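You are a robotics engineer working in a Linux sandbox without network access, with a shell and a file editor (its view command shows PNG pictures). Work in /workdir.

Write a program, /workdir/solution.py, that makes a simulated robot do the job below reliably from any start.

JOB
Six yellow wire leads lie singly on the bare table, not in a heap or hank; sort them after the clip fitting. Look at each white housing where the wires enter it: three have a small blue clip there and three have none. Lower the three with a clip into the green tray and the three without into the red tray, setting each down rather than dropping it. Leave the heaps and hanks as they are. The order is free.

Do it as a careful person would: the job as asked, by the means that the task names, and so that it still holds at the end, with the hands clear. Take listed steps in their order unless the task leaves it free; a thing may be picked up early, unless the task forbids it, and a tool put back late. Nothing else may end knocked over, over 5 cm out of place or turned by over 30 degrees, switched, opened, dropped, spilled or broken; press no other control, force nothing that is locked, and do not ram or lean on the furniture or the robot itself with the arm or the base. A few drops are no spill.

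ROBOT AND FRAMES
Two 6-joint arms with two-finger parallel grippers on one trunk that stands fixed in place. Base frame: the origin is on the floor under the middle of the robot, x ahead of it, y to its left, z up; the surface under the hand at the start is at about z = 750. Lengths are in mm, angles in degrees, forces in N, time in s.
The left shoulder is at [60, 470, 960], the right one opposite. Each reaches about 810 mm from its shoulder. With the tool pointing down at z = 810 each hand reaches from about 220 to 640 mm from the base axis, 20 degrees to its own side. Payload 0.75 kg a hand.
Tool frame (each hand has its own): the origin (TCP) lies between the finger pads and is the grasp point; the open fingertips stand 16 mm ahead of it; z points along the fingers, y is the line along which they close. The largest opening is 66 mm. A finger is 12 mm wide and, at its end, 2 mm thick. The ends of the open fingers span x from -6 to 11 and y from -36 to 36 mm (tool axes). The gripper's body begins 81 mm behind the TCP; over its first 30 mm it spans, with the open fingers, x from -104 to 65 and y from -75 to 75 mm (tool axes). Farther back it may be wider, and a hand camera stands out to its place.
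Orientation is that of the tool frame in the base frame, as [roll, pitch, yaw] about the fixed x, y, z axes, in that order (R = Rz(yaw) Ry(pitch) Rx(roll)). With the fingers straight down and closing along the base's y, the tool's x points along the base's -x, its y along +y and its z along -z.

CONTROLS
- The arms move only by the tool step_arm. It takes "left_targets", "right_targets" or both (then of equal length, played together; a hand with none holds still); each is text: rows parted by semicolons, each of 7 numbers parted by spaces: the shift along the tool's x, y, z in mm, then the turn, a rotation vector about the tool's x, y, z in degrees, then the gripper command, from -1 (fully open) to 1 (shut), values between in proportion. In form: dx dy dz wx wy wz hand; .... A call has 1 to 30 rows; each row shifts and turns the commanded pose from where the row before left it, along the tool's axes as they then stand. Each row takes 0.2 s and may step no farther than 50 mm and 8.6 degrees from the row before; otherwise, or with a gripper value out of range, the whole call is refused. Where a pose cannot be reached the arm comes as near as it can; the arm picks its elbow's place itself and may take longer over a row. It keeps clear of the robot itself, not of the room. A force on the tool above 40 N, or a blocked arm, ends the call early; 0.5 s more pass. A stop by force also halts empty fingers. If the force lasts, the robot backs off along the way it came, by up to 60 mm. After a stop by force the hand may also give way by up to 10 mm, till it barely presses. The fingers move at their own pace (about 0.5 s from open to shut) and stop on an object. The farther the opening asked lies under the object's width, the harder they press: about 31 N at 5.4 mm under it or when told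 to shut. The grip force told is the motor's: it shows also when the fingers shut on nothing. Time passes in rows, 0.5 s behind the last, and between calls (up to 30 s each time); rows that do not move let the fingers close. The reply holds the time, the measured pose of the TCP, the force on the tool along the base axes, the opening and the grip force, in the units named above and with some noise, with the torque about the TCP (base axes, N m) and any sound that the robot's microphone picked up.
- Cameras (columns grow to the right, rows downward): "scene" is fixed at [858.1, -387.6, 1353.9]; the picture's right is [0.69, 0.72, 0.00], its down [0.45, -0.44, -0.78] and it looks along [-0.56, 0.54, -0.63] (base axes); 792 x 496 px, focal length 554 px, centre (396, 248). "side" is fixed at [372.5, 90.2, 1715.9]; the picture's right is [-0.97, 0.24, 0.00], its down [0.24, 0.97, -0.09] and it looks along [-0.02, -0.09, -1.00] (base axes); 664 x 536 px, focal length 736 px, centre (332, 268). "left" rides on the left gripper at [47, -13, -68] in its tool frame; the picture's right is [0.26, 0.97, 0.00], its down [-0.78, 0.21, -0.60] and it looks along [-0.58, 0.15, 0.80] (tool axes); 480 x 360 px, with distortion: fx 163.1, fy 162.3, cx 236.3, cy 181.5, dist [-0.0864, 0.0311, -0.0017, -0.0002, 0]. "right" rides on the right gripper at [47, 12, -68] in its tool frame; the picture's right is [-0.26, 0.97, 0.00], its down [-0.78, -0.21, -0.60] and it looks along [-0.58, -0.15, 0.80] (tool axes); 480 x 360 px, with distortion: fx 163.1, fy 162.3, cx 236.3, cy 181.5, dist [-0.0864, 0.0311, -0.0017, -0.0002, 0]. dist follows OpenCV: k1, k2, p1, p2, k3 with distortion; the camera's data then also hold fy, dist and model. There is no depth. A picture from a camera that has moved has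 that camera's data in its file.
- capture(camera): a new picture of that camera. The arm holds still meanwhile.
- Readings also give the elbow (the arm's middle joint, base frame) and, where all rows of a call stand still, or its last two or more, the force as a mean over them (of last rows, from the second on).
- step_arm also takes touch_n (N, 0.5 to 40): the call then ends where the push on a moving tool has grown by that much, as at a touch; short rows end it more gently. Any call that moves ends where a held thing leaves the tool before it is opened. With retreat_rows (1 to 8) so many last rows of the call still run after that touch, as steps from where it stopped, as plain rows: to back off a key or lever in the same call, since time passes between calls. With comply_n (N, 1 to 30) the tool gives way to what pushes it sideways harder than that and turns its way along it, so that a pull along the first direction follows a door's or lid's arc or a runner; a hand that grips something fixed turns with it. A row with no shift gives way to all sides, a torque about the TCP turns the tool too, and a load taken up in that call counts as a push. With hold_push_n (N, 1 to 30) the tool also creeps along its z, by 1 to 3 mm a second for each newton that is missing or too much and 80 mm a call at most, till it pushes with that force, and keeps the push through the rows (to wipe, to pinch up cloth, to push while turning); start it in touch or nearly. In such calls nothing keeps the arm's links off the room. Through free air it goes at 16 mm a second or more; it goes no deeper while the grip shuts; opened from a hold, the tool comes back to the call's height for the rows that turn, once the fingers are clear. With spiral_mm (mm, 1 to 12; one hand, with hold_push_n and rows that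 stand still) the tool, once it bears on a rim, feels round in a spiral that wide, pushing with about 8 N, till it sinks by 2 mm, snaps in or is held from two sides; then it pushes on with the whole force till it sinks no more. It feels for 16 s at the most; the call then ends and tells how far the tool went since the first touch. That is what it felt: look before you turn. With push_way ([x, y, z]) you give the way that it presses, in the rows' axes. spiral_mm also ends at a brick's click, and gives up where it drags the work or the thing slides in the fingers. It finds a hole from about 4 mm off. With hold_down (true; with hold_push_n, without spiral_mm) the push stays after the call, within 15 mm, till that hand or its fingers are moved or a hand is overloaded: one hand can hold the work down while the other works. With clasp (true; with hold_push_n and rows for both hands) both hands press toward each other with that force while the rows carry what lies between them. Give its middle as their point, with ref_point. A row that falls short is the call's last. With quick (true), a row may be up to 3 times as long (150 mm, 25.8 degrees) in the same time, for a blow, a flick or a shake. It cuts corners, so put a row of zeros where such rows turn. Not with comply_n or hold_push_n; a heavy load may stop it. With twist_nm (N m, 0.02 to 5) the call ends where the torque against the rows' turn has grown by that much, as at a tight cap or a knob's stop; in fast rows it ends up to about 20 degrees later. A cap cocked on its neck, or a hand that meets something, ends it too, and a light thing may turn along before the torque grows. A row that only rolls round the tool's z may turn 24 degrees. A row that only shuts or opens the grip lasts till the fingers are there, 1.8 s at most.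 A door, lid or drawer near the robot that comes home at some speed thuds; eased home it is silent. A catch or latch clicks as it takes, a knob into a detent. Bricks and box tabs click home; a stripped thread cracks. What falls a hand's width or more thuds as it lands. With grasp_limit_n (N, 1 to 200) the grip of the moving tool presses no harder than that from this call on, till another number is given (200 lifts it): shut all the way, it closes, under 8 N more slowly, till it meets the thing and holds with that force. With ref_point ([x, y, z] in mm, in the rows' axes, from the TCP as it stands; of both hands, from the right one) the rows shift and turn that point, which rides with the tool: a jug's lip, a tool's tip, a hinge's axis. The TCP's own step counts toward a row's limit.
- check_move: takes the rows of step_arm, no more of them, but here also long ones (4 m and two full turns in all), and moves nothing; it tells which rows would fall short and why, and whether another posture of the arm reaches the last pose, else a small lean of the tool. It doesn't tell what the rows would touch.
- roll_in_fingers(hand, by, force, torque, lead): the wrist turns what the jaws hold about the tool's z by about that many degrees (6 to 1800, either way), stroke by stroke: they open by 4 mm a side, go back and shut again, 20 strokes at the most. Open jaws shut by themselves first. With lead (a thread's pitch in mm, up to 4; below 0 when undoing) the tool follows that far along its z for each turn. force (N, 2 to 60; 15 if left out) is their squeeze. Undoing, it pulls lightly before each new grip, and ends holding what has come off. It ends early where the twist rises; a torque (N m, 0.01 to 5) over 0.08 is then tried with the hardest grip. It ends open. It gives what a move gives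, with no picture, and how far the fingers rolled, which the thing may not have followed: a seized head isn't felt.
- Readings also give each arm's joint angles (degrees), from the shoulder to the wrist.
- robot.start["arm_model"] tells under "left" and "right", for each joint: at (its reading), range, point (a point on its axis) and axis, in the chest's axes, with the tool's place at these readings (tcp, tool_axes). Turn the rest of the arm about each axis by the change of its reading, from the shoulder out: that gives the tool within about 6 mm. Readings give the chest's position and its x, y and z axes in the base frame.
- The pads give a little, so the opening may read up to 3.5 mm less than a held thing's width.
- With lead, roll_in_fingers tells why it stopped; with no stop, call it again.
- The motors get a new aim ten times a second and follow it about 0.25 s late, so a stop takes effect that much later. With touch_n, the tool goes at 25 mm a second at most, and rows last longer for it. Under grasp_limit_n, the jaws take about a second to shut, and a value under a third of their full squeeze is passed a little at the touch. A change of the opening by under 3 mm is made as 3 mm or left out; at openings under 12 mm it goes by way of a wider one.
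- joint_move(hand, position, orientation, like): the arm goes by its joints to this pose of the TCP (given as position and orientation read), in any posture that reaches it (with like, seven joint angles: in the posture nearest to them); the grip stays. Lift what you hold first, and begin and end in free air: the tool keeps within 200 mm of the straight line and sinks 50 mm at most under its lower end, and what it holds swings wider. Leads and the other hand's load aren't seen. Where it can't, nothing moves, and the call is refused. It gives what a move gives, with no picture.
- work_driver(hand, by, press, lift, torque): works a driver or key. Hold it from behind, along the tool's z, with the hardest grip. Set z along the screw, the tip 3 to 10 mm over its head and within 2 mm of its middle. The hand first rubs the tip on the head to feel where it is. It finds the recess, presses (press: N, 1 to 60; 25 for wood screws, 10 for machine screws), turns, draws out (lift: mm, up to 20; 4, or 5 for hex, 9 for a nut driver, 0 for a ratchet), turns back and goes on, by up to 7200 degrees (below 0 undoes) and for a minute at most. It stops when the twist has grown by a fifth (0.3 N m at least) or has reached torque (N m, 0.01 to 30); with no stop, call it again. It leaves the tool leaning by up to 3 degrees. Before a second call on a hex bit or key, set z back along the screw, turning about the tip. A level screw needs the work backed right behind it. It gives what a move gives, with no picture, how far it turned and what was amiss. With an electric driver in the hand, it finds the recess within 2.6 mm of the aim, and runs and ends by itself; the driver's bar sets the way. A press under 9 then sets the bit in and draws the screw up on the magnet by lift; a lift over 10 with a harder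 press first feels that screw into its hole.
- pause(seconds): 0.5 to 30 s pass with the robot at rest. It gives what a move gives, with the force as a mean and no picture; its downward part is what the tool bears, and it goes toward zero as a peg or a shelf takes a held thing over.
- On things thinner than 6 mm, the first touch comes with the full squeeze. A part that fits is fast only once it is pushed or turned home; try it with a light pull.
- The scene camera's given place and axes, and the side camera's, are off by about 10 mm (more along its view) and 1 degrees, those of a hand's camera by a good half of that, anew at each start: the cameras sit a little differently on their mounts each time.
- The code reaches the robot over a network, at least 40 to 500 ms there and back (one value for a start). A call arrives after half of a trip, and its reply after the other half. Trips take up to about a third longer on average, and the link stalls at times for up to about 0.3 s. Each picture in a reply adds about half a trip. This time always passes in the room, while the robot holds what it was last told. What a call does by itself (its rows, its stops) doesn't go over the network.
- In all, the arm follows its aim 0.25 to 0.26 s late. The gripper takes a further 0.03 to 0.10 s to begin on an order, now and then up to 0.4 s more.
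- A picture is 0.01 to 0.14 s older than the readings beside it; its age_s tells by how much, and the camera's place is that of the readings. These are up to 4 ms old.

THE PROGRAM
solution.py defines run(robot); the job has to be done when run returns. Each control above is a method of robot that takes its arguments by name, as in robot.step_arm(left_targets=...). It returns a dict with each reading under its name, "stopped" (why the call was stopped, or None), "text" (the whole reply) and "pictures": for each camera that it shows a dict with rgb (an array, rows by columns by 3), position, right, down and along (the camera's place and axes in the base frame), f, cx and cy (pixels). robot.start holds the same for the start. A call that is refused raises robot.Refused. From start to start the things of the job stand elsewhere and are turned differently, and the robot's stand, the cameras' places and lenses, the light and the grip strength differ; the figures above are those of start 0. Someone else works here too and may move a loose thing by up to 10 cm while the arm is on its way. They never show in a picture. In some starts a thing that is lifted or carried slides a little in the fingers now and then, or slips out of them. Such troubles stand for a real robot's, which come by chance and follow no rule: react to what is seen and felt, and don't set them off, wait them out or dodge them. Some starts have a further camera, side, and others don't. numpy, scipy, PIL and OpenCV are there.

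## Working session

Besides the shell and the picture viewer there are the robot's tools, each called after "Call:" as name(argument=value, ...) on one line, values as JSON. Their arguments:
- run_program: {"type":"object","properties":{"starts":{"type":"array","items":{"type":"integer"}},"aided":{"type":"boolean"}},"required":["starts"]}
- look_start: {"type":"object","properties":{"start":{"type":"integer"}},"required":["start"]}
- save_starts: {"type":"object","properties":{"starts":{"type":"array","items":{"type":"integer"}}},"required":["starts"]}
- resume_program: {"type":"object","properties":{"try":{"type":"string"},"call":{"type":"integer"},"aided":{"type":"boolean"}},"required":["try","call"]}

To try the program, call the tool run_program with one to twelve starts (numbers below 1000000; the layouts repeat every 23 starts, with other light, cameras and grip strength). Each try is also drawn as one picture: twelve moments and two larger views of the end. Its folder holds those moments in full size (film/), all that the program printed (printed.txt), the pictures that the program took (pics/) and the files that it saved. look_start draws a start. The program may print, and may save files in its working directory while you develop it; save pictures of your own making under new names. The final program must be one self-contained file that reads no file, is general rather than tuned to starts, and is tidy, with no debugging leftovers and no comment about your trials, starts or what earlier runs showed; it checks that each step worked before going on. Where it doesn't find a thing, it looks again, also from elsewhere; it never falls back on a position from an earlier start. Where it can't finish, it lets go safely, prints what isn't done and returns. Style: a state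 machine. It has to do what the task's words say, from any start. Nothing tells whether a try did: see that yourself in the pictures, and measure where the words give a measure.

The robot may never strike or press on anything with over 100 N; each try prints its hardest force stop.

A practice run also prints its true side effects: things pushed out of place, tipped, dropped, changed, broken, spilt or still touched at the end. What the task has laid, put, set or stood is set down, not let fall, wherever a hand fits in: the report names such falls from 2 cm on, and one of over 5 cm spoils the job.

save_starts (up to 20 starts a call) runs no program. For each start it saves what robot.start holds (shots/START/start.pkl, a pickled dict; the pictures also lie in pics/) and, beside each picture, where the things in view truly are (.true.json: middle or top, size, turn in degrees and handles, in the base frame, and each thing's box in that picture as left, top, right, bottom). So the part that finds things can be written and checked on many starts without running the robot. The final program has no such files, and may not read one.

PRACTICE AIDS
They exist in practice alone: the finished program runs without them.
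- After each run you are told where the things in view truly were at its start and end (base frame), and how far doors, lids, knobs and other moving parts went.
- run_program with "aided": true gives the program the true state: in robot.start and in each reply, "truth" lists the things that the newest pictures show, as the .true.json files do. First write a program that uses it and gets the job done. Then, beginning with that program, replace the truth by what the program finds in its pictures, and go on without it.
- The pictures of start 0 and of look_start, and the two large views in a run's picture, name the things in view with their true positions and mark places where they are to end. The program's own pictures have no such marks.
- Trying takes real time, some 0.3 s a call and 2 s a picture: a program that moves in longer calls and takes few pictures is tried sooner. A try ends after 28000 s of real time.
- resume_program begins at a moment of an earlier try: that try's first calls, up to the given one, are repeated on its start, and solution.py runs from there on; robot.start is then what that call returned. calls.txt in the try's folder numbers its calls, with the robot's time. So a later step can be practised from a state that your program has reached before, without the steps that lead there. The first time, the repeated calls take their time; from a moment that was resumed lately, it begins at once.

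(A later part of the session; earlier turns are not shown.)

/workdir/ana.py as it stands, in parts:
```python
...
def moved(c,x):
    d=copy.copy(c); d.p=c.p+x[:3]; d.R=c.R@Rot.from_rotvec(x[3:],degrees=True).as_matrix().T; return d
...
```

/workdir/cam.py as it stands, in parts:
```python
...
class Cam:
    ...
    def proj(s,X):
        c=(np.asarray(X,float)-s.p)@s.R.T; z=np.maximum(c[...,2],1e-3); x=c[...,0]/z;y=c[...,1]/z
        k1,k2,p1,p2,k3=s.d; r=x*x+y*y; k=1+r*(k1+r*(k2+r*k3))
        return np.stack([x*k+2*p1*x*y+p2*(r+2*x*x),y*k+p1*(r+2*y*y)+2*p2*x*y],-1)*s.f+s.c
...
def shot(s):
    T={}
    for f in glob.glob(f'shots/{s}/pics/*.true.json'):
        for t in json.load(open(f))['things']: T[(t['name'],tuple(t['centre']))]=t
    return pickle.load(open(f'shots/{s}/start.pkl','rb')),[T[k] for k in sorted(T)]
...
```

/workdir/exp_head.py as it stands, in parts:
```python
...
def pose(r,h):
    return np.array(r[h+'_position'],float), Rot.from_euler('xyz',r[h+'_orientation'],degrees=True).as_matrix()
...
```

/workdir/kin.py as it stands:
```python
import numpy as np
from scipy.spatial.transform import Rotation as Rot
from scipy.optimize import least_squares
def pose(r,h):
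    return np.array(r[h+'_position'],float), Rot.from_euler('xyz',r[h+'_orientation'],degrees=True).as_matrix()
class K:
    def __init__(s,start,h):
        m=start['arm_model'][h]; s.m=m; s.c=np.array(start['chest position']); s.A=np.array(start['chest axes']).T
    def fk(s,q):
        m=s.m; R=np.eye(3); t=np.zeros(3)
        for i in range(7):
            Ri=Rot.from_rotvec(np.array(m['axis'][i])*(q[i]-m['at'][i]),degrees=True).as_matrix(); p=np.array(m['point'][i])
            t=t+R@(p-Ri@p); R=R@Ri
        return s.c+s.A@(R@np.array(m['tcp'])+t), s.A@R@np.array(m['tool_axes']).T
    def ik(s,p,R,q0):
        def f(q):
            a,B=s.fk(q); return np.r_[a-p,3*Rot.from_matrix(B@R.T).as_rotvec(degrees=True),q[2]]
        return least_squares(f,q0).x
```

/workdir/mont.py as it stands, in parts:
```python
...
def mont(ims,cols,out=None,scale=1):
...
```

```bash
cd /workdir && cat > fing.py <<'E'
from ana import *
np.set_printoptions(precision=2,suppress=True,linewidth=200,floatmode='fixed',sign=' ')
S=[shot(s)[0] for s in range(23)]
obs=[(0,(508,104)),(1,(343,116)),(5,(543,69)),(2,(89,154))]
X=least_squares(lambda X:np.concatenate([Cam(S[s]['pictures']['scene']).proj(X)-u for s,u in obs]),[150,500,830]).x; print('platform corner',X)
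# finger edges: fit lines in every start picture
def model(g,w=66):
    xn,xf,t,sn,so,sf,si=g; E=[]
    for sg in (1,-1):
        n=np.array([xn,sg*(w/2+t),16]); f=np.array([xf,sg*w/2,16]); s=np.linspace(3,30,10)[:,None]
        E+=[(n+s*[sn,sg*so,-1],sg),(np.array([xn,sg*w/2,16])+np.linspace(.25,.75,4)[:,None]*[xf-xn,0,0],-sg),(f+s*[-sf,sg*si,-1],-sg)]
    return E
def pix(c,p,R,g,m,w=66):
    d=moved(c,np.r_[c.R.T@m[:3],c.R.T@m[3:]]); U=[];N=[]
    for P,sg in model(g,w):
        u=d.proj(p+P@R.T); t=np.gradient(u,axis=0); t/=np.linalg.norm(t,axis=1,keepdims=True); U.append(u); N.append(sg*np.stack([t[:,1],-t[:,0]],1))
    return np.concatenate(U),np.concatenate(N)
g=np.array([9,-1,1,.21,.47,.41,.09]); D=[]
V=[(Cam(st['pictures'][h]),*pose(st,h)) for st in S for h in ('left','right')]
def samp(L,q): return ni.map_coordinates(L,[q[...,1],q[...,0]],order=1)
M=[]
for c,p,R in V:
    L=cv2.GaussianBlur(np.log(c.rgb.max(2)+10.),(0,0),1); best=(-1e9,)
    sh=np.stack(np.meshgrid(np.arange(-30,31),np.arange(-30,31)),-1).reshape(-1,1,2)
    for dz in range(-24,25,3):
        u,n=pix(c,p,R,g,np.array([0,0,dz,0,0,0.])); sc=np.clip(samp(L,u+sh+2*n)-samp(L,u+sh-2*n),-.3,.9).mean(1); k=sc.argmax()
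        if sc[k]>best[0]: best=(sc[k],u+sh[k])
    M.append(np.r_[least_squares(lambda m:(pix(c,p,R,g,np.r_[m,0,0,0])[0]-best[1]).ravel(),np.zeros(3)).x,0,0,0])
M=np.array(M)
for it in range(3):
    Q=[]
    for (c,p,R),m in zip(V,M):
        u,n=pix(c,p,R,g,m); s=np.arange(-5,5.1,.1); q=u[:,None]+s[:,None]*n[:,None]
        v=ni.map_coordinates((c.rgb.mean(2)/255)**1.0,[q[...,1],q[...,0]],order=3); j=np.gradient(v,axis=1).argmax(1)
        Q.append((q[np.arange(len(u)),j],v[:,-1]>2*v[:,0]))
    def res(x):
        r=[];Mx=x[7:].reshape(-1,6)
        for (c,p,R),m,(q,ok) in zip(V,Mx,Q):
            u,n=pix(c,p,R,x[:7],m); r.append(((q-u)*n).sum(1)*ok/.3); r.append(m/[4,4,8,.5,.5,.5])
        return np.concatenate(r)
    sp=np.zeros((len(V)*54,7+6*len(V)),bool); sp[:,:7]=1
    for i in range(len(V)): sp[54*i:54*i+54,7+6*i:13+6*i]=1
    o=least_squares(res,np.r_[g,M.ravel()],jac_sparsity=sp,loss='soft_l1',max_nfev=25); g=o.x[:7]; M=o.x[7:].reshape(-1,6)
    print(g,np.median(abs(o.fun))*.3)
print(M[0::2].mean(0),M[1::2].mean(0),M.std(0),abs(M).max(0))
print(np.median(abs(o.fun.reshape(-1,54)),axis=1)*.3)
E
time python3 fing.py
```

```text
platform corner [ 156.02  639.72  825.17]
[ 8.35 -1.30  2.26  0.21  0.42  0.36  0.10] 0.07562927305747626
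[ 8.37 -1.28  2.38  0.21  0.41  0.36  0.10] 0.07444384042001287
[ 8.39 -1.27  2.34  0.21  0.41  0.36  0.10] 0.08877627528401504
[-0.42  0.25 -0.58 -0.01  0.04 -0.14] [ 0.33  0.26 -0.16  0.03  0.01  0.31] [ 4.08  4.01  7.53  0.36  0.43  0.52] [ 10.73  10.91  23.57   0.98   1.73   2.54]
[ 0.10  0.09  0.08  0.09  0.09  0.10  0.10  0.09  0.07  0.08  0.09  0.08  0.05  0.07  0.09  0.07  0.07  0.07  0.05  0.08  0.07  0.09  0.10  0.08  0.09  0.15  0.12  0.09  0.04  0.08  0.10  0.03  0.08
  0.03  0.09  0.05  0.10  0.05  0.10  0.09  0.12  0.09  0.10  0.10  0.06  0.08]
real	1m31.332s
user	1m6.347s
sys	0m3.751s
```

```bash
cd /workdir && ls && ls runs && cat parts/a_geom.py && cat parts/arm0.py && cat parts/rec.py
```

```text
ana.py
ana2.py
cam.py
exp_head.py
fing.py
kin.py
mont.py
parts
pics
pnp.pkl
runs
shots
solution.py
start0
v
003_start0
004_start0
005_start0
006_start1
006_start3
006_start9
007_start1
008_start1
008_start16
008_start21
008_start4
008_start5
008_start8
009_start4
import copy

import cv2
import numpy as np
from scipy import ndimage
from scipy.optimize import least_squares

TABLE = 750.0
TIP = np.array([3.0, 0.0, 16.0])


# ---------------------------------------------------------------- geometry

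def wrap(angle, period=360.0):
    return (angle + period / 2) % period - period / 2


def heading(vector):
    return float(np.degrees(np.arctan2(vector[1], vector[0])))


def shift(x=0.0, y=0.0, z=0.0):
    frame = np.eye(4)
    frame[:3, 3] = x, y, z
    return frame


def turn(x=0.0, y=0.0, z=0.0):
    """The frame turned by a rotation vector."""
    frame = np.eye(4)
    frame[:3, :3] = cv2.Rodrigues(np.radians([x, y, z]))[0]
    return frame


def turn_vector(frame):
    return np.degrees(cv2.Rodrigues(frame[:3, :3])[0].ravel())


def inverse(frame):
    return np.linalg.inv(frame)


def apply(frame, points):
    return np.asarray(points, float) @ frame[:3, :3].T + frame[:3, 3]


def lying(x, y, yaw, z=TABLE):
    """The frame of something that lies level."""
    return shift(x, y, z) @ turn(z=yaw)


def apart(a, b):
    """The level distance between two frames."""
    return float(np.linalg.norm(a[:2, 3] - b[:2, 3]))


def lean_and_yaw(tool):
    """Splits a tool frame's turn into its lean from straight down and its yaw."""
    axis = np.cross([0, 0, -1], tool[:3, 2])
    size = np.linalg.norm(axis)
    lean = axis * np.degrees(np.arctan2(size, -tool[2, 2])) / max(size, 1e-9)
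    return lean, heading((turn(*-lean) @ tool)[:3, 0])


def fingers_at(frame, pitch=0.0):
    """The tool frame that has its fingertips at a frame's origin and points down its z."""
    return frame @ turn(y=pitch) @ turn(x=180) @ shift(*-TIP)


class Blocked(Exception):
    pass

class Arm:
    JOINTS = [0, 1, 3, 4, 5, 6]

    def __init__(self, robot, side):
        self.robot, self.side = robot, side
        self.sign = 1 if side == "left" else -1
        model = robot.start["arm_model"][side]
        chest = shift(*robot.start["chest position"])
        chest[:3, :3] = np.transpose(robot.start["chest axes"])
        self.home = np.array(model["at"])[self.JOINTS]
        self.range = np.array(model["range"])[self.JOINTS]
        self.points = apply(chest, model["point"])[self.JOINTS]
        axes = np.array(model["axis"])[self.JOINTS] @ chest[:3, :3].T
        self.axes = axes / np.linalg.norm(axes, axis=1, keepdims=True)
        tool = shift(*model["tcp"])
        tool[:3, :3] = np.transpose(model["tool_axes"])
        self.home_tool = chest @ tool
        u, _, v = np.linalg.svd(self.home_tool[:3,:3]); self.home_tool[:3,:3]=u@v
        self.shoulder = self.points[1]
        self.wrist = apply(inverse(self.home_tool), self.points[4])
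        self.stretch = 0.972 * (np.linalg.norm(self.points[2] - self.points[1]) + np.linalg.norm(self.points[4] - self.points[2]))
        self.zero = np.zeros(6)
        self.lag = np.array([[-0.1, -1.2, -0.5, -0.1, -0.2, -0.15], [0.1, 1.2, 0.5, 0.1, 0.2, 0.15]])
        self.read(robot.start)
        self.command = self.joints.copy()
        self.opening = 66.0

    def forward(self, joints, jacobian=None):
        frame, axes, points = np.eye(4), [], []
        for axis, point, angle in zip(self.axes, self.points, joints - self.home):
            axes.append(frame[:3, :3] @ axis)
            points.append(apply(frame, point))
            step = turn(*axis * angle)
            step[:3, 3] = point - step[:3, :3] @ point
            frame = frame @ step
        tool = frame @ self.home_tool
        if jacobian is not None:
            jacobian[:3] = np.radians(np.cross(axes, tool[:3, 3] - points)).T
            jacobian[3:] = np.transpose(axes)
        return tool

    def twist(self, tool):
        bearing = heading(apply(tool, self.wrist) - self.shoulder)
        return bearing, wrap(lean_and_yaw(tool)[1] - bearing - 180)

    def solve(self, tool, seed=None):
        if seed is None:
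            bearing, twist = self.twist(tool)
            seed = [-self.sign * bearing, 40, 70, 0, 70, self.sign * twist]
        joints, jacobian = np.array(seed, float), np.zeros((6, 6))
        for _ in range(30):
            now = self.forward(joints, jacobian)
            miss = np.r_[tool[:3, 3] - now[:3, 3], turn_vector(tool @ inverse(now))]
            if np.abs(miss).max() < 0.01:
                return joints
            step = np.linalg.solve(jacobian.T @ jacobian + 1e-4 * np.eye(6), jacobian.T @ miss)
            joints += step * min(1, 20 / np.abs(step).max())
        return None

    def reaches(self, tool, spare=0.0):
        if np.linalg.norm(apply(tool, self.wrist) - self.shoulder) > self.stretch - spare:
            return False
        joints = self.solve(tool)
        return joints is not None and bool(np.all((joints - self.zero > self.range[:, 0] + 3) & (joints - self.zero < self.range[:, 1] - 3)))

    def read(self, reply):
        roll, pitch, yaw = reply[self.side + "_orientation"]
        tool = shift(*reply[self.side + "_position"]) @ turn(z=yaw) @ turn(y=pitch) @ turn(x=roll)
        coarse = np.array(reply[self.side + "_joint angles"], float)[self.JOINTS]
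        self.joints = coarse
        self.fine = tool
        self.width = reply[self.side + "_grip_width"]

    @property
    def tool(self):
        return self.forward(self.joints + self.zero)

    def path(self, start, goal, pace):
        ends = [np.r_[apply(t, TIP), lean_and_yaw(t)[0], sum(self.twist(t)) + 180] for t in (start, goal)]
        way = ends[1] - ends[0]
        count = int(max(np.linalg.norm(way[:3]) / pace, np.linalg.norm(way[3:]) / 7)) + 1
        for part in np.arange(1, count + 1) / count:
            v = ends[0] + part * way
            yield fingers_at(shift(*v[:3]) @ turn(*v[3:6]) @ turn(z=v[6]))

    def move(self, *goals, pace=30, opening=None):
        if opening is not None:
            self.opening = opening
        joints, start = self.joints + self.zero, self.tool
        lead_by = self.command - self.joints
        run = np.zeros(6)
        commands = []
        for goal in goals:
            for tool in self.path(start, goal, pace):
                new = self.solve(tool, joints)
                if new is None:
                    raise Blocked("out of reach")
                step, joints = new - joints, new
                run = np.clip(run + step, -1, 1)
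                edge = np.where(step > 0, self.lag[1], self.lag[0])
                lead_by = lead_by + (edge - lead_by) * np.minimum(np.abs(step) / 0.3, 1)
                commands.append(joints - self.zero + lead_by)
            start = goal
        self.send(commands)
        seen = self.command - self.joints
        for row, ran in enumerate((run < -0.9, run > 0.9)):
            self.lag[row, ran] += 0.5 * (seen - self.lag[row])[ran]
        DBG.append((self.side, goal, self.tool, run, seen, self.fine))

    def send(self, commands):
        rows, last = [], self.forward(self.command)
        for command in commands:
            step = inverse(last) @ self.forward(command)
            parts = int(max(np.linalg.norm(step[:3, 3]) / 48, np.linalg.norm(turn_vector(step)) / 8.4)) + 1
            for between in np.linspace(self.command, command, parts + 1)[1:]:
                tool = self.forward(between)
                step, last = inverse(last) @ tool, tool
                rows.append(" ".join("%.3f" % v for v in (*step[:3, 3], *turn_vector(step), 1 - self.opening / 33)))
            self.command = command
        for first in range(0, len(rows), 30):
            reply = self.robot.step_arm(**{self.side + "_targets": ";".join(rows[first:first + 30])})
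            self.read(reply)
            if reply["stopped"]:
                self.command = self.joints.copy()
                raise Blocked(reply["stopped"])

    def within_reach(self, tool, pivot):
        out = pivot[:2] - self.shoulder[:2]
        axis = np.array([out[1], -out[0], 0]) / np.linalg.norm(out)
        for lean in range(0, 46, 3):
            leaned = shift(*pivot) @ turn(*axis * lean) @ shift(*-pivot) @ tool
            if self.reaches(leaned, 8):
                return leaned
        return None

import pickle
LOG=[];DBG=[]
class Rec:
    def __init__(s,robot):
        s._r=robot; s.start=robot.start; s.Refused=robot.Refused; LOG.append(('start',{},robot.start))
    def __getattr__(s,n):
        f=getattr(s._r,n)
        def g(**k):
            r=f(**k); LOG.append((n,k,r)); return r
        return g
```

```bash
cd /workdir && cat cam.py kin.py ana.py ana2.py fing.py mont.py
```

```text
import numpy as np, cv2, pickle, json, glob
class Cam:
    def __init__(s,p):
        s.rgb=np.asarray(p['rgb']); s.p=np.array(p['position'],float)
        U,_,V=np.linalg.svd(np.array([p['right'],p['down'],p['along']],float)); s.R=U@V
        s.f=np.array([p['f'],p.get('fy',p['f'])]); s.c=np.array([p['cx'],p['cy']]); s.d=np.array(p.get('dist',np.zeros(5)),float)
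    def proj(s,X):
        c=(np.asarray(X,float)-s.p)@s.R.T; z=np.maximum(c[...,2],1e-3); x=c[...,0]/z;y=c[...,1]/z
        k1,k2,p1,p2,k3=s.d; r=x*x+y*y; k=1+r*(k1+r*(k2+r*k3))
        return np.stack([x*k+2*p1*x*y+p2*(r+2*x*x),y*k+p1*(r+2*y*y)+2*p2*x*y],-1)*s.f+s.c
    def top(s,x0,x1,y0,y1,z,res):
        X,Y=np.meshgrid(np.arange(x0,x1,res),np.arange(y1,y0,-res))
        uv=np.clip(s.proj(np.stack([X,Y,np.full(X.shape,z)],-1)),-1e4,1e4).astype(np.float32)
        return cv2.remap(s.rgb,uv[...,0],uv[...,1],cv2.INTER_CUBIC)
def shot(s):
    T={}
    for f in glob.glob(f'shots/{s}/pics/*.true.json'):
        for t in json.load(open(f))['things']: T[(t['name'],tuple(t['centre']))]=t
    return pickle.load(open(f'shots/{s}/start.pkl','rb')),[T[k] for k in sorted(T)]
def rz(a):
    a=np.radians(a); return np.array([[np.cos(a),-np.sin(a),0],[np.sin(a),np.cos(a),0],[0,0,1]])
def rounded(L,W,r,z):
    P=[]
    for k,(sx,sy) in enumerate(((1,1),(-1,1),(-1,-1),(1,-1))):
        for a in np.radians(np.linspace(0,90,5)+90*k): P.append([sx*(L/2-r)+r*np.cos(a),sy*(W/2-r)+r*np.sin(a),z])
    return np.array(P)
def solid(t):
    if 'tray' in t['name']: return np.r_[rounded(166,85,8,13),rounded(162,81,7,-13)]@rz(t['yaw']).T+t['centre']
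    if 'finished' in t['name']: return np.array([[x,y,z] for x in(-5.5,5.5) for y in (-12,12) for z in (-4,4)])@rz(t['yaw']).T+t['centre']
def overlay(c,T,k=2,col=(255,0,255),im=None):
    if im is None: im=cv2.resize(c.rgb[...,::-1],None,fx=k,fy=k,interpolation=cv2.INTER_CUBIC)
    for t in T:
        P=solid(t)
        if P is None or ((P-c.p)@c.R[2]).min()<10: continue
        cv2.polylines(im,[cv2.convexHull((np.clip((c.proj(P)+.5)*k-.5,-5e3,5e3)*16).astype(np.int32))],True,col,1,cv2.LINE_AA,4)
    return im
import numpy as np
from scipy.spatial.transform import Rotation as Rot
from scipy.optimize import least_squares
def pose(r,h):
    return np.array(r[h+'_position'],float), Rot.from_euler('xyz',r[h+'_orientation'],degrees=True).as_matrix()
class K:
    def __init__(s,start,h):
        m=start['arm_model'][h]; s.m=m; s.c=np.array(start['chest position']); s.A=np.array(start['chest axes']).T
    def fk(s,q):
        m=s.m; R=np.eye(3); t=np.zeros(3)
        for i in range(7):
            Ri=Rot.from_rotvec(np.array(m['axis'][i])*(q[i]-m['at'][i]),degrees=True).as_matrix(); p=np.array(m['point'][i])
            t=t+R@(p-Ri@p); R=R@Ri
        return s.c+s.A@(R@np.array(m['tcp'])+t), s.A@R@np.array(m['tool_axes']).T
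    def ik(s,p,R,q0):
        def f(q):
            a,B=s.fk(q); return np.r_[a-p,3*Rot.from_matrix(B@R.T).as_rotvec(degrees=True),q[2]]
        return least_squares(f,q0).x
from cam import *
from kin import *
import copy
from scipy import ndimage as ni
def tray_mask(rgb,kind):
    f=cv2.GaussianBlur(rgb.astype(np.float32),(0,0),.8)+6
    r,g,b=f[...,0],f[...,1],f[...,2]
    if kind=='red': return ((r-g)/(r+g)>.17)&((g-b)<(r-g)*.7)&(r>36)
    return ((g-r)/(g+r)>.04)&(g>b*1.02)&(g>28)
def hull_dist(P,uv):
    H=P[cv2.convexHull(P.astype(np.float32),returnPoints=False)[:,0]]
    e=np.roll(H,-1,0)-H; n=np.stack([e[:,1],-e[:,0]],1); n/=np.linalg.norm(n,axis=1,keepdims=True)+1e-9
    return (uv@n.T-(H*n).sum(1)).max(1)
def tray_pts(c,t):
    m=tray_mask(c.rgb,'red' if 'rework' in t['name'] else 'green').astype(np.uint8)
    m=cv2.morphologyEx(m,cv2.MORPH_OPEN,np.ones((3,3)))
    cs,_=cv2.findContours(m,cv2.RETR_EXTERNAL,cv2.CHAIN_APPROX_NONE); out=[]
    if ((solid(t)-c.p)@c.R[2]).min()<10: return np.zeros((0,2))
    P=c.proj(solid(t)); L=c.rgb.astype(np.float32).mean(2); ms=cv2.GaussianBlur(m.astype(np.float32),(0,0),2); gy,gx=np.gradient(ms)
    for k in cs:
        k=k[:,0]
        if len(k)<40 or np.median(hull_dist(P,k))>12: continue
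        n=-np.stack([gx[k[:,1],k[:,0]],gy[k[:,1],k[:,0]]],1); n/=np.linalg.norm(n,axis=1,keepdims=True)+1e-9
        s=np.arange(-2,3.6,.25); q=k[:,None]+s[None,:,None]*n[:,None]
        v=ni.map_coordinates(L,[q[...,1],q[...,0]],order=3); g=np.gradient(v,axis=1); j=g.argmax(1)
        ok=(v[:,-1]>1.25*v[:,2])&(v[:,-1]>70)&(j>0)&(j<len(s)-1)
        out.append(q[np.arange(len(k)),j][ok])
    return np.concatenate(out) if out else np.zeros((0,2))
def blobs(c):
    b=cv2.GaussianBlur(c.rgb.min(2).astype(np.float32),(0,0),.6)
    bg=cv2.morphologyEx(b,cv2.MORPH_OPEN,cv2.getStructuringElement(2,(25,25))); bg=cv2.dilate(bg,np.ones((5,5)))
    n,lab,st,cen=cv2.connectedComponentsWithStats(((b>bg*1.3+8)&(bg>45)).astype(np.uint8)); out=[]
    dark=cv2.dilate((c.rgb.max(2)<50).astype(np.uint8),np.ones((7,7)))
    for i in range(1,n):
        m=lab==i
        if 15<st[i,4]<900 and not dark[m].any():
            m&=b>(np.percentile(b[m],80)+np.median(bg[m]))/2; y,x=np.nonzero(m); out.append([x.mean(),y.mean()])
    return np.array(out).reshape(-1,2)
def moved(c,x):
    d=copy.copy(c); d.p=c.p+x[:3]; d.R=c.R@Rot.from_rotvec(x[3:],degrees=True).as_matrix().T; return d
def true_cam(c,T):
    H=np.array([t['centre'] for t in T if 'finished' in t['name']])+[0,0,2]; B=blobs(c)
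    H=H[((H-c.p)@c.R[2]>20)]
    TP=[(solid(t),tray_pts(c,t)) for t in T if 'tray' in t['name']]; TP=[t for t in TP if len(t[1])>10]
    def res(x):
        d=moved(c,x); u=d.proj(H); D=u[:,None]-B[None]; j=(D**2).sum(2).argmin(1)
        r=[np.repeat(D[np.arange(len(H)),j].ravel(),25)]+[hull_dist(d.proj(S),p) for S,p in TP]
        return np.concatenate(r)
    g=[np.r_[0,0,0,a,b,w] for a in range(-8,9,2) for b in range(-8,9,2) for w in (-4,0,4)]
    g.sort(key=lambda x:np.log1p((res(x)/3)**2).sum()); best=None
    for x in g[:4]:
        for fs in (3,.7): o=least_squares(lambda x:np.r_[res(x),x[:3]/20],x,loss='cauchy',f_scale=fs,diff_step=None); x=o.x
        if best is None or o.cost<best.cost: best=o
    sd=np.sqrt(np.diag(np.linalg.pinv(best.jac.T@best.jac)))*2
    return best.x,sd,np.median(abs(best.fun))
if __name__=='__main__':
  np.set_printoptions(precision=1,suppress=True,linewidth=200,floatmode='fixed',sign=' ')
  from mont import mont
  ims=[];OUT={}
  for s in (1,3,9):
    L=pickle.load(open(f'runs/006_start{s}/log.pkl','rb'))
    for t,r in L[1:]:
        if t!='cap': last=r; continue
        h=list(r['pictures'])[0]
        if h=='scene': continue
        c=Cam(r['pictures'][h]); x,sd,m=true_cam(c,r['truth']); p,R=pose(last,h)
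        dp=x[:3]+Rot.from_rotvec(x[3:],degrees=True).apply(p-c.p)-(p-c.p)
        print(s,h[0],np.array(last[h+'_joint angles'])[[0,1,3,4,5,6]].round().astype(int),'tcp',dp,'rot',x[3:],'| tool',R.T@dp,R.T@x[3:],'sd %.1f %.1f res %.2f'%(sd[:3].max(),sd[3:].max(),m))
        OUT.setdefault((s,h),[]).append((last,c,x,sd))
  pickle.dump(OUT,open('pnp.pkl','wb'))
from ana import *
np.set_printoptions(precision=1,suppress=True,linewidth=200,floatmode='fixed',sign=' ')
O=pickle.load(open('pnp.pkl','rb'))
for s in (1,3,9):
  L=pickle.load(open(f'runs/006_start{s}/log.pkl','rb'))
  for h in ("left",):
    k=K(L[0][1],h); V=[]
    for t,r in L[1:]:
        if t!='cap': last=r; continue
        if h not in r['pictures']: continue
        c=Cam(r['pictures'][h]); T=r['truth']
        H=np.array([t['centre'] for t in T if 'finished' in t['name']])+[0,0,2]
        TP=[(solid(t),tray_pts(c,t)[::3]) for t in T if 'tray' in t['name']]; TP=[t for t in TP if len(t[1])>5]
        p,R=pose(last,h); q=k.ik(p,R,last[h+'_joint angles'])
        V.append((c,q,p,R,H,blobs(c),TP))
    def cam(x,v):
        c,q,p,R=v[:4]; p1,R1=k.fk(q+np.insert(x[:6],2,0)); d=copy.copy(c)
        d.p=p1+R1@(R.T@(c.p-p)+x[6:9]); d.R=c.R@R@Rot.from_rotvec(x[9:12],degrees=True).as_matrix().T@R1.T; return d
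    def parts(x,v):
        d=cam(x,v); H,B,TP=v[4:]; u=d.proj(H); D=u[:,None]-B[None]; j=(D**2).sum(2).argmin(1)
        return D[np.arange(len(H)),j],[hull_dist(d.proj(S),p) for S,p in TP]
    pri=np.r_[[4]*6,[4]*3,[.5]*3]
    def res(x):
        r=[x/pri]
        for v in V: a,b=parts(x,v); r+=[np.repeat(np.where(np.linalg.norm(a,axis=1,keepdims=True)<14,a,10).ravel(),6)]+[np.clip(t,-12,12) for t in b]
        return np.concatenate(r)
    tc=moved(V[0][0],O[s,h][0][2])
    x=least_squares(lambda x:np.r_[(cam(x,V[0]).p-tc.p),(cam(x,V[0]).R-tc.R).ravel()*200,x/pri],np.zeros(12)).x
    for fs in (4,1.5,.7): x=least_squares(res,x,loss='cauchy',f_scale=fs).x
    print(s,h,'joints',x[:6],'mount',x[6:9],x[9:],'tcp err',[k.fk(v[1]+np.insert(x[:6],2,0))[0]-v[2] for v in (V[0],V[6])])
    for v in V:
        a,b=parts(x,v); a=a[np.linalg.norm(a,axis=1)<5]
        print('     n',len(a),'mean',a.mean(0) if len(a) else '','tray',[round(float(np.median(abs(t))),1) for t in b],end='')
    print()
from ana import *
np.set_printoptions(precision=2,suppress=True,linewidth=200,floatmode='fixed',sign=' ')
S=[shot(s)[0] for s in range(23)]
obs=[(0,(508,104)),(1,(343,116)),(5,(543,69)),(2,(89,154))]
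X=least_squares(lambda X:np.concatenate([Cam(S[s]['pictures']['scene']).proj(X)-u for s,u in obs]),[150,500,830]).x; print('platform corner',X)
# finger edges: fit lines in every start picture
def model(g,w=66):
    xn,xf,t,sn,so,sf,si=g; E=[]
    for sg in (1,-1):
        n=np.array([xn,sg*(w/2+t),16]); f=np.array([xf,sg*w/2,16]); s=np.linspace(3,30,10)[:,None]
        E+=[(n+s*[sn,sg*so,-1],sg),(np.array([xn,sg*w/2,16])+np.linspace(.25,.75,4)[:,None]*[xf-xn,0,0],-sg),(f+s*[-sf,sg*si,-1],-sg)]
    return E
def pix(c,p,R,g,m,w=66):
    d=moved(c,np.r_[c.R.T@m[:3],c.R.T@m[3:]]); U=[];N=[]
    for P,sg in model(g,w):
        u=d.proj(p+P@R.T); t=np.gradient(u,axis=0); t/=np.linalg.norm(t,axis=1,keepdims=True); U.append(u); N.append(sg*np.stack([t[:,1],-t[:,0]],1))
    return np.concatenate(U),np.concatenate(N)
g=np.array([9,-1,1,.21,.47,.41,.09]); D=[]
V=[(Cam(st['pictures'][h]),*pose(st,h)) for st in S for h in ('left','right')]
def samp(L,q): return ni.map_coordinates(L,[q[...,1],q[...,0]],order=1)
M=[]
for c,p,R in V:
    L=cv2.GaussianBlur(np.log(c.rgb.max(2)+10.),(0,0),1); best=(-1e9,)
    sh=np.stack(np.meshgrid(np.arange(-30,31),np.arange(-30,31)),-1).reshape(-1,1,2)
    for dz in range(-24,25,3):
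        u,n=pix(c,p,R,g,np.array([0,0,dz,0,0,0.])); sc=np.clip(samp(L,u+sh+2*n)-samp(L,u+sh-2*n),-.3,.9).mean(1); k=sc.argmax()
        if sc[k]>best[0]: best=(sc[k],u+sh[k])
    M.append(np.r_[least_squares(lambda m:(pix(c,p,R,g,np.r_[m,0,0,0])[0]-best[1]).ravel(),np.zeros(3)).x,0,0,0])
M=np.array(M)
for it in range(3):
    Q=[]
    for (c,p,R),m in zip(V,M):
        u,n=pix(c,p,R,g,m); s=np.arange(-5,5.1,.1); q=u[:,None]+s[:,None]*n[:,None]
        v=ni.map_coordinates((c.rgb.mean(2)/255)**1.0,[q[...,1],q[...,0]],order=3); j=np.gradient(v,axis=1).argmax(1)
        Q.append((q[np.arange(len(u)),j],v[:,-1]>2*v[:,0]))
    def res(x):
        r=[];Mx=x[7:].reshape(-1,6)
        for (c,p,R),m,(q,ok) in zip(V,Mx,Q):
            u,n=pix(c,p,R,x[:7],m); r.append(((q-u)*n).sum(1)*ok/.3); r.append(m/[4,4,8,.5,.5,.5])
        return np.concatenate(r)
    sp=np.zeros((len(V)*54,7+6*len(V)),bool); sp[:,:7]=1
    for i in range(len(V)): sp[54*i:54*i+54,7+6*i:13+6*i]=1
    o=least_squares(res,np.r_[g,M.ravel()],jac_sparsity=sp,loss='soft_l1',max_nfev=25); g=o.x[:7]; M=o.x[7:].reshape(-1,6)
    print(g,np.median(abs(o.fun))*.3)
print(M[0::2].mean(0),M[1::2].mean(0),M.std(0),abs(M).max(0))
print(np.median(abs(o.fun.reshape(-1,54)),axis=1)*.3)
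import cv2,sys,numpy as np
def mont(ims,cols,out=None,scale=1):
    ims=[cv2.imread(i) if isinstance(i,str) else i for i in ims]
    ims=[i for i in ims if i is not None]
    if scale!=1: ims=[cv2.resize(i,None,fx=scale,fy=scale,interpolation=cv2.INTER_CUBIC if scale>1 else cv2.INTER_AREA) for i in ims]
    h=max(i.shape[0] for i in ims);w=max(i.shape[1] for i in ims)
    rows=(len(ims)+cols-1)//cols
    M=np.zeros((rows*h,cols*w,3),np.uint8)
    for k,i in enumerate(ims):
        M[k//cols*h:k//cols*h+i.shape[0],k%cols*w:k%cols*w+i.shape[1]]=i
    if out: cv2.imwrite(out,M)
    return M
if __name__=='__main__':
    mont(sys.argv[4:],int(sys.argv[2]),sys.argv[1],float(sys.argv[3]))
```

```bash
cd /workdir && tail -n 90 solution.py; cat shots/0/pics/000_side.true.json | head -c 5000
```

```text
        self.fine = tool
        self.width = reply[self.side + "_grip_width"]

    @property
    def tool(self):
        return self.forward(self.joints + self.zero)

    def path(self, start, goal, pace):
        ends = [np.r_[apply(t, TIP), lean_and_yaw(t)[0], sum(self.twist(t)) + 180] for t in (start, goal)]
        way = ends[1] - ends[0]
        count = int(max(np.linalg.norm(way[:3]) / pace, np.linalg.norm(way[3:]) / 7)) + 1
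        for part in np.arange(1, count + 1) / count:
            v = ends[0] + part * way
            yield fingers_at(shift(*v[:3]) @ turn(*v[3:6]) @ turn(z=v[6]))

    def move(self, *goals, pace=30, opening=None):
        if opening is not None:
            self.opening = opening
        joints, start = self.joints + self.zero, self.tool
        lead_by = self.command - self.joints
        run = np.zeros(6)
        commands = []
        for goal in goals:
            for tool in self.path(start, goal, pace):
                new = self.solve(tool, joints)
                if new is None:
                    raise Blocked("out of reach")
                step, joints = new - joints, new
                run = np.clip(run + step, -1, 1)
                edge = np.where(step > 0, self.lag[1], self.lag[0])
                lead_by = lead_by + (edge - lead_by) * np.minimum(np.abs(step) / 0.3, 1)
                commands.append(joints - self.zero + lead_by)
            start = goal
        self.send(commands)
        seen = self.command - self.joints
        for row, ran in enumerate((run < -0.9, run > 0.9)):
            self.lag[row, ran] += 0.5 * (seen - self.lag[row])[ran]
        DBG.append((self.side, goal, self.tool, run, seen, self.fine))

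    def send(self, commands):
        rows, last = [], self.forward(self.command)
        for command in commands:
            step = inverse(last) @ self.forward(command)
            parts = int(max(np.linalg.norm(step[:3, 3]) / 48, np.linalg.norm(turn_vector(step)) / 8.4)) + 1
            for between in np.linspace(self.command, command, parts + 1)[1:]:
                tool = self.forward(between)
                step, last = inverse(last) @ tool, tool
                rows.append(" ".join("%.3f" % v for v in (*step[:3, 3], *turn_vector(step), 1 - self.opening / 33)))
            self.command = command
        for first in range(0, len(rows), 30):
            reply = self.robot.step_arm(**{self.side + "_targets": ";".join(rows[first:first + 30])})
            self.read(reply)
            if reply["stopped"]:
                self.command = self.joints.copy()
                raise Blocked(reply["stopped"])

    def within_reach(self, tool, pivot):
        out = pivot[:2] - self.shoulder[:2]
        axis = np.array([out[1], -out[0], 0]) / np.linalg.norm(out)
        for lean in range(0, 46, 3):
            leaned = shift(*pivot) @ turn(*axis * lean) @ shift(*-pivot) @ tool
            if self.reaches(leaned, 8):
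                return leaned
        return None

import pickle
LOG=[];DBG=[]
class Rec:
    def __init__(s,robot):
        s._r=robot; s.start=robot.start; s.Refused=robot.Refused; LOG.append(('start',{},robot.start))
    def __getattr__(s,n):
        f=getattr(s._r,n)
        def g(**k):
            r=f(**k); LOG.append((n,k,r)); return r
        return g
def run(robot):
    try: exp(Rec(robot))
    finally: pickle.dump((LOG,DBG),open('log.pkl','wb'))
def exp(robot):
    A={s:Arm(robot,s) for s in ('right','left')}
    def park(a): a.move(fingers_at(lying(300,a.sign*340,180,990)),opening=66,pace=40)
    park(A['left']); a=A['right']; f=open('out.txt','w')
    a.move(fingers_at(lying(280,-88,-90,850)),opening=30)
    for x,roll,yaw,w in ((230,0,-90,30),(230,0,-90,66),(230,5,-90,30),(230,10,-90,30),(230,15,-90,30),(230,20,-90,30),(240,0,-90,30),(250,0,-90,30),(260,0,-90,30),(270,0,-90,30),(210,15,-90,30),(210,25,-90,30),(230,0,180,30)):
        c=a.forward(a.command); rows=[]
        for z in (850,745):
            t=fingers_at(shift(x,-88,z)@turn(y=roll)@turn(z=yaw)); s=inverse(c)@t; c=t
            rows.append(" ".join("%.3f" % v for v in (*s[:3, 3], *turn_vector(s), 1 - w / 33)))
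        r=robot.check_move(right_targets=';'.join(rows))
        print(x,roll,yaw,w,{k:v for k,v in r.items() if k not in('truth','pictures','stopped')},file=f)
{"time_s": 0.0, "things": [{"name": "finished wire lead", "centre": [450.0, 132.0, 754.0], "size": [11.0, 8.0, 24.0], "yaw": 0.0, "tilt": 90, "foot_top_z": [750.0, 758.0], "box": [283, 277, 295, 393]}, {"name": "pass tray", "centre": [565.0, 148.0, 763.0], "size": [166.0, 85.0, 26.0], "yaw": -95.0, "tilt": 0, "foot_top_z": [750.0, 776.0], "box": [162, 349, 246, 488]}, {"name": "finished wire lead", "centre": [450.0, -88.0, 754.0], "size": [11.0, 8.0, 24.0], "yaw": 0.0, "tilt": 90, "foot_top_z": [750.0, 758.0], "box": [220, 123, 257, 231]}, {"name": "rework tray", "centre": [553.0, -77.0, 763.0], "size": [166.0, 85.0, 26.0], "yaw": -90.0, "tilt": 0, "foot_top_z": [750.0, 776.0], "box": [130, 178, 221, 314]}, {"name": "finished wire lead", "centre": [390.0, 132.0, 754.0], "size": [11.0, 8.0, 24.0], "yaw": 0.0, "tilt": 90, "foot_top_z": [750.0, 758.0], "box": [292, 275, 339, 383]}, {"name": "finished wire lead", "centre": [390.0, -88.0, 754.0], "size": [11.0, 8.0, 24.0], "yaw": 0.0, "tilt": 90, "foot_top_z": [750.0, 758.0], "box": [258, 116, 301, 221]}, {"name": "finished wire lead", "centre": [330.0, 132.0, 754.0], "size": [11.0, 8.0, 24.0], "yaw": 0.0, "tilt": 90, "foot_top_z": [750.0, 758.0], "box": [349, 259, 384, 372]}, {"name": "finished wire lead", "centre": [330.0, -88.0, 754.0], "size": [11.0, 8.0, 24.0], "yaw": 0.0, "tilt": 89, "foot_top_z": [750.0, 758.0], "box": [333, 99, 345, 210]}, {"name": "parts scale tare button", "centre": [539.0, -314.0, 769.0], "handles": [[539.0, -314.0, 771.0]], "moves": "slides", "axis": [0.0, 0.0, -1.0], "now": -0.0, "shut_open": [0.0, 2.0], "box": [141, 65, 154, 79]}, {"name":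 "checker test key", "centre": [638.0, -35.0, 794.0], "moves": "slides", "axis": [0.0, 0.0, -1.0], "now": -0.0, "shut_open": [0.0, 3.0], "box": [105, 284, 120, 297]}, {"name": "checker power switch", "centre": [638.0, 3.0, 791.0], "moves": "turns", "axis": [1.0, 0.0, 0.0], "pivot": [638.0, 3.0, 790.0], "now": -12.0, "shut_open": [-12.0, 12.0], "box": [111, 311, 126, 330]}, {"name": "parts scale", "centre": [625.0, -259.0, 759.0], "size": [170.0, 220.0, 18.0], "yaw": -90.0, "tilt": 0, "foot_top_z": [750.0, 768.0], "box": [3, 51, 185, 204]}]}
```

View /workdir/start0/pics/000_scene.png

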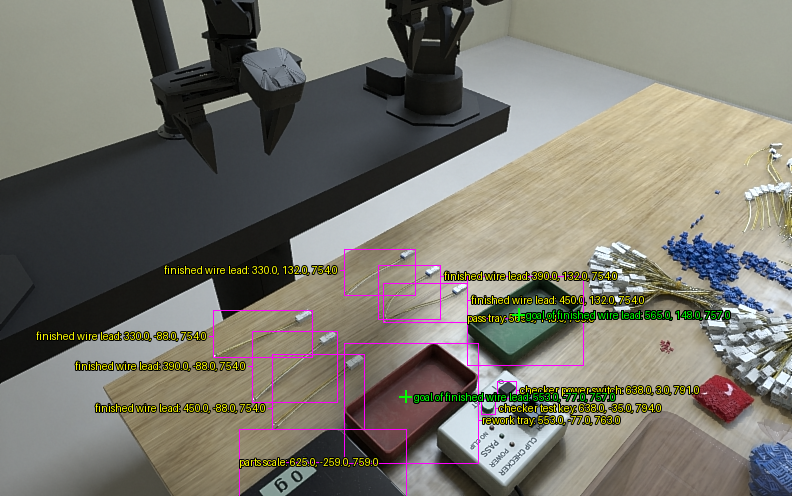

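```bash
cd /workdir && cat > v008.py <<'E'
import pickle,sys,cv2
from mont import mont
s=sys.argv[1]
L,D=pickle.load(open(f'runs/008_start{s}/log.pkl','rb'))
ims=[]
for n,k,r in L:
    if n=='capture':
        ims.append(list(r['pictures'].values())[0]['rgb'][...,::-1].copy())
mont(ims[:20],4,'v/m.png',1)
E
python3 v008.py 16
```

```text
(no output)
```

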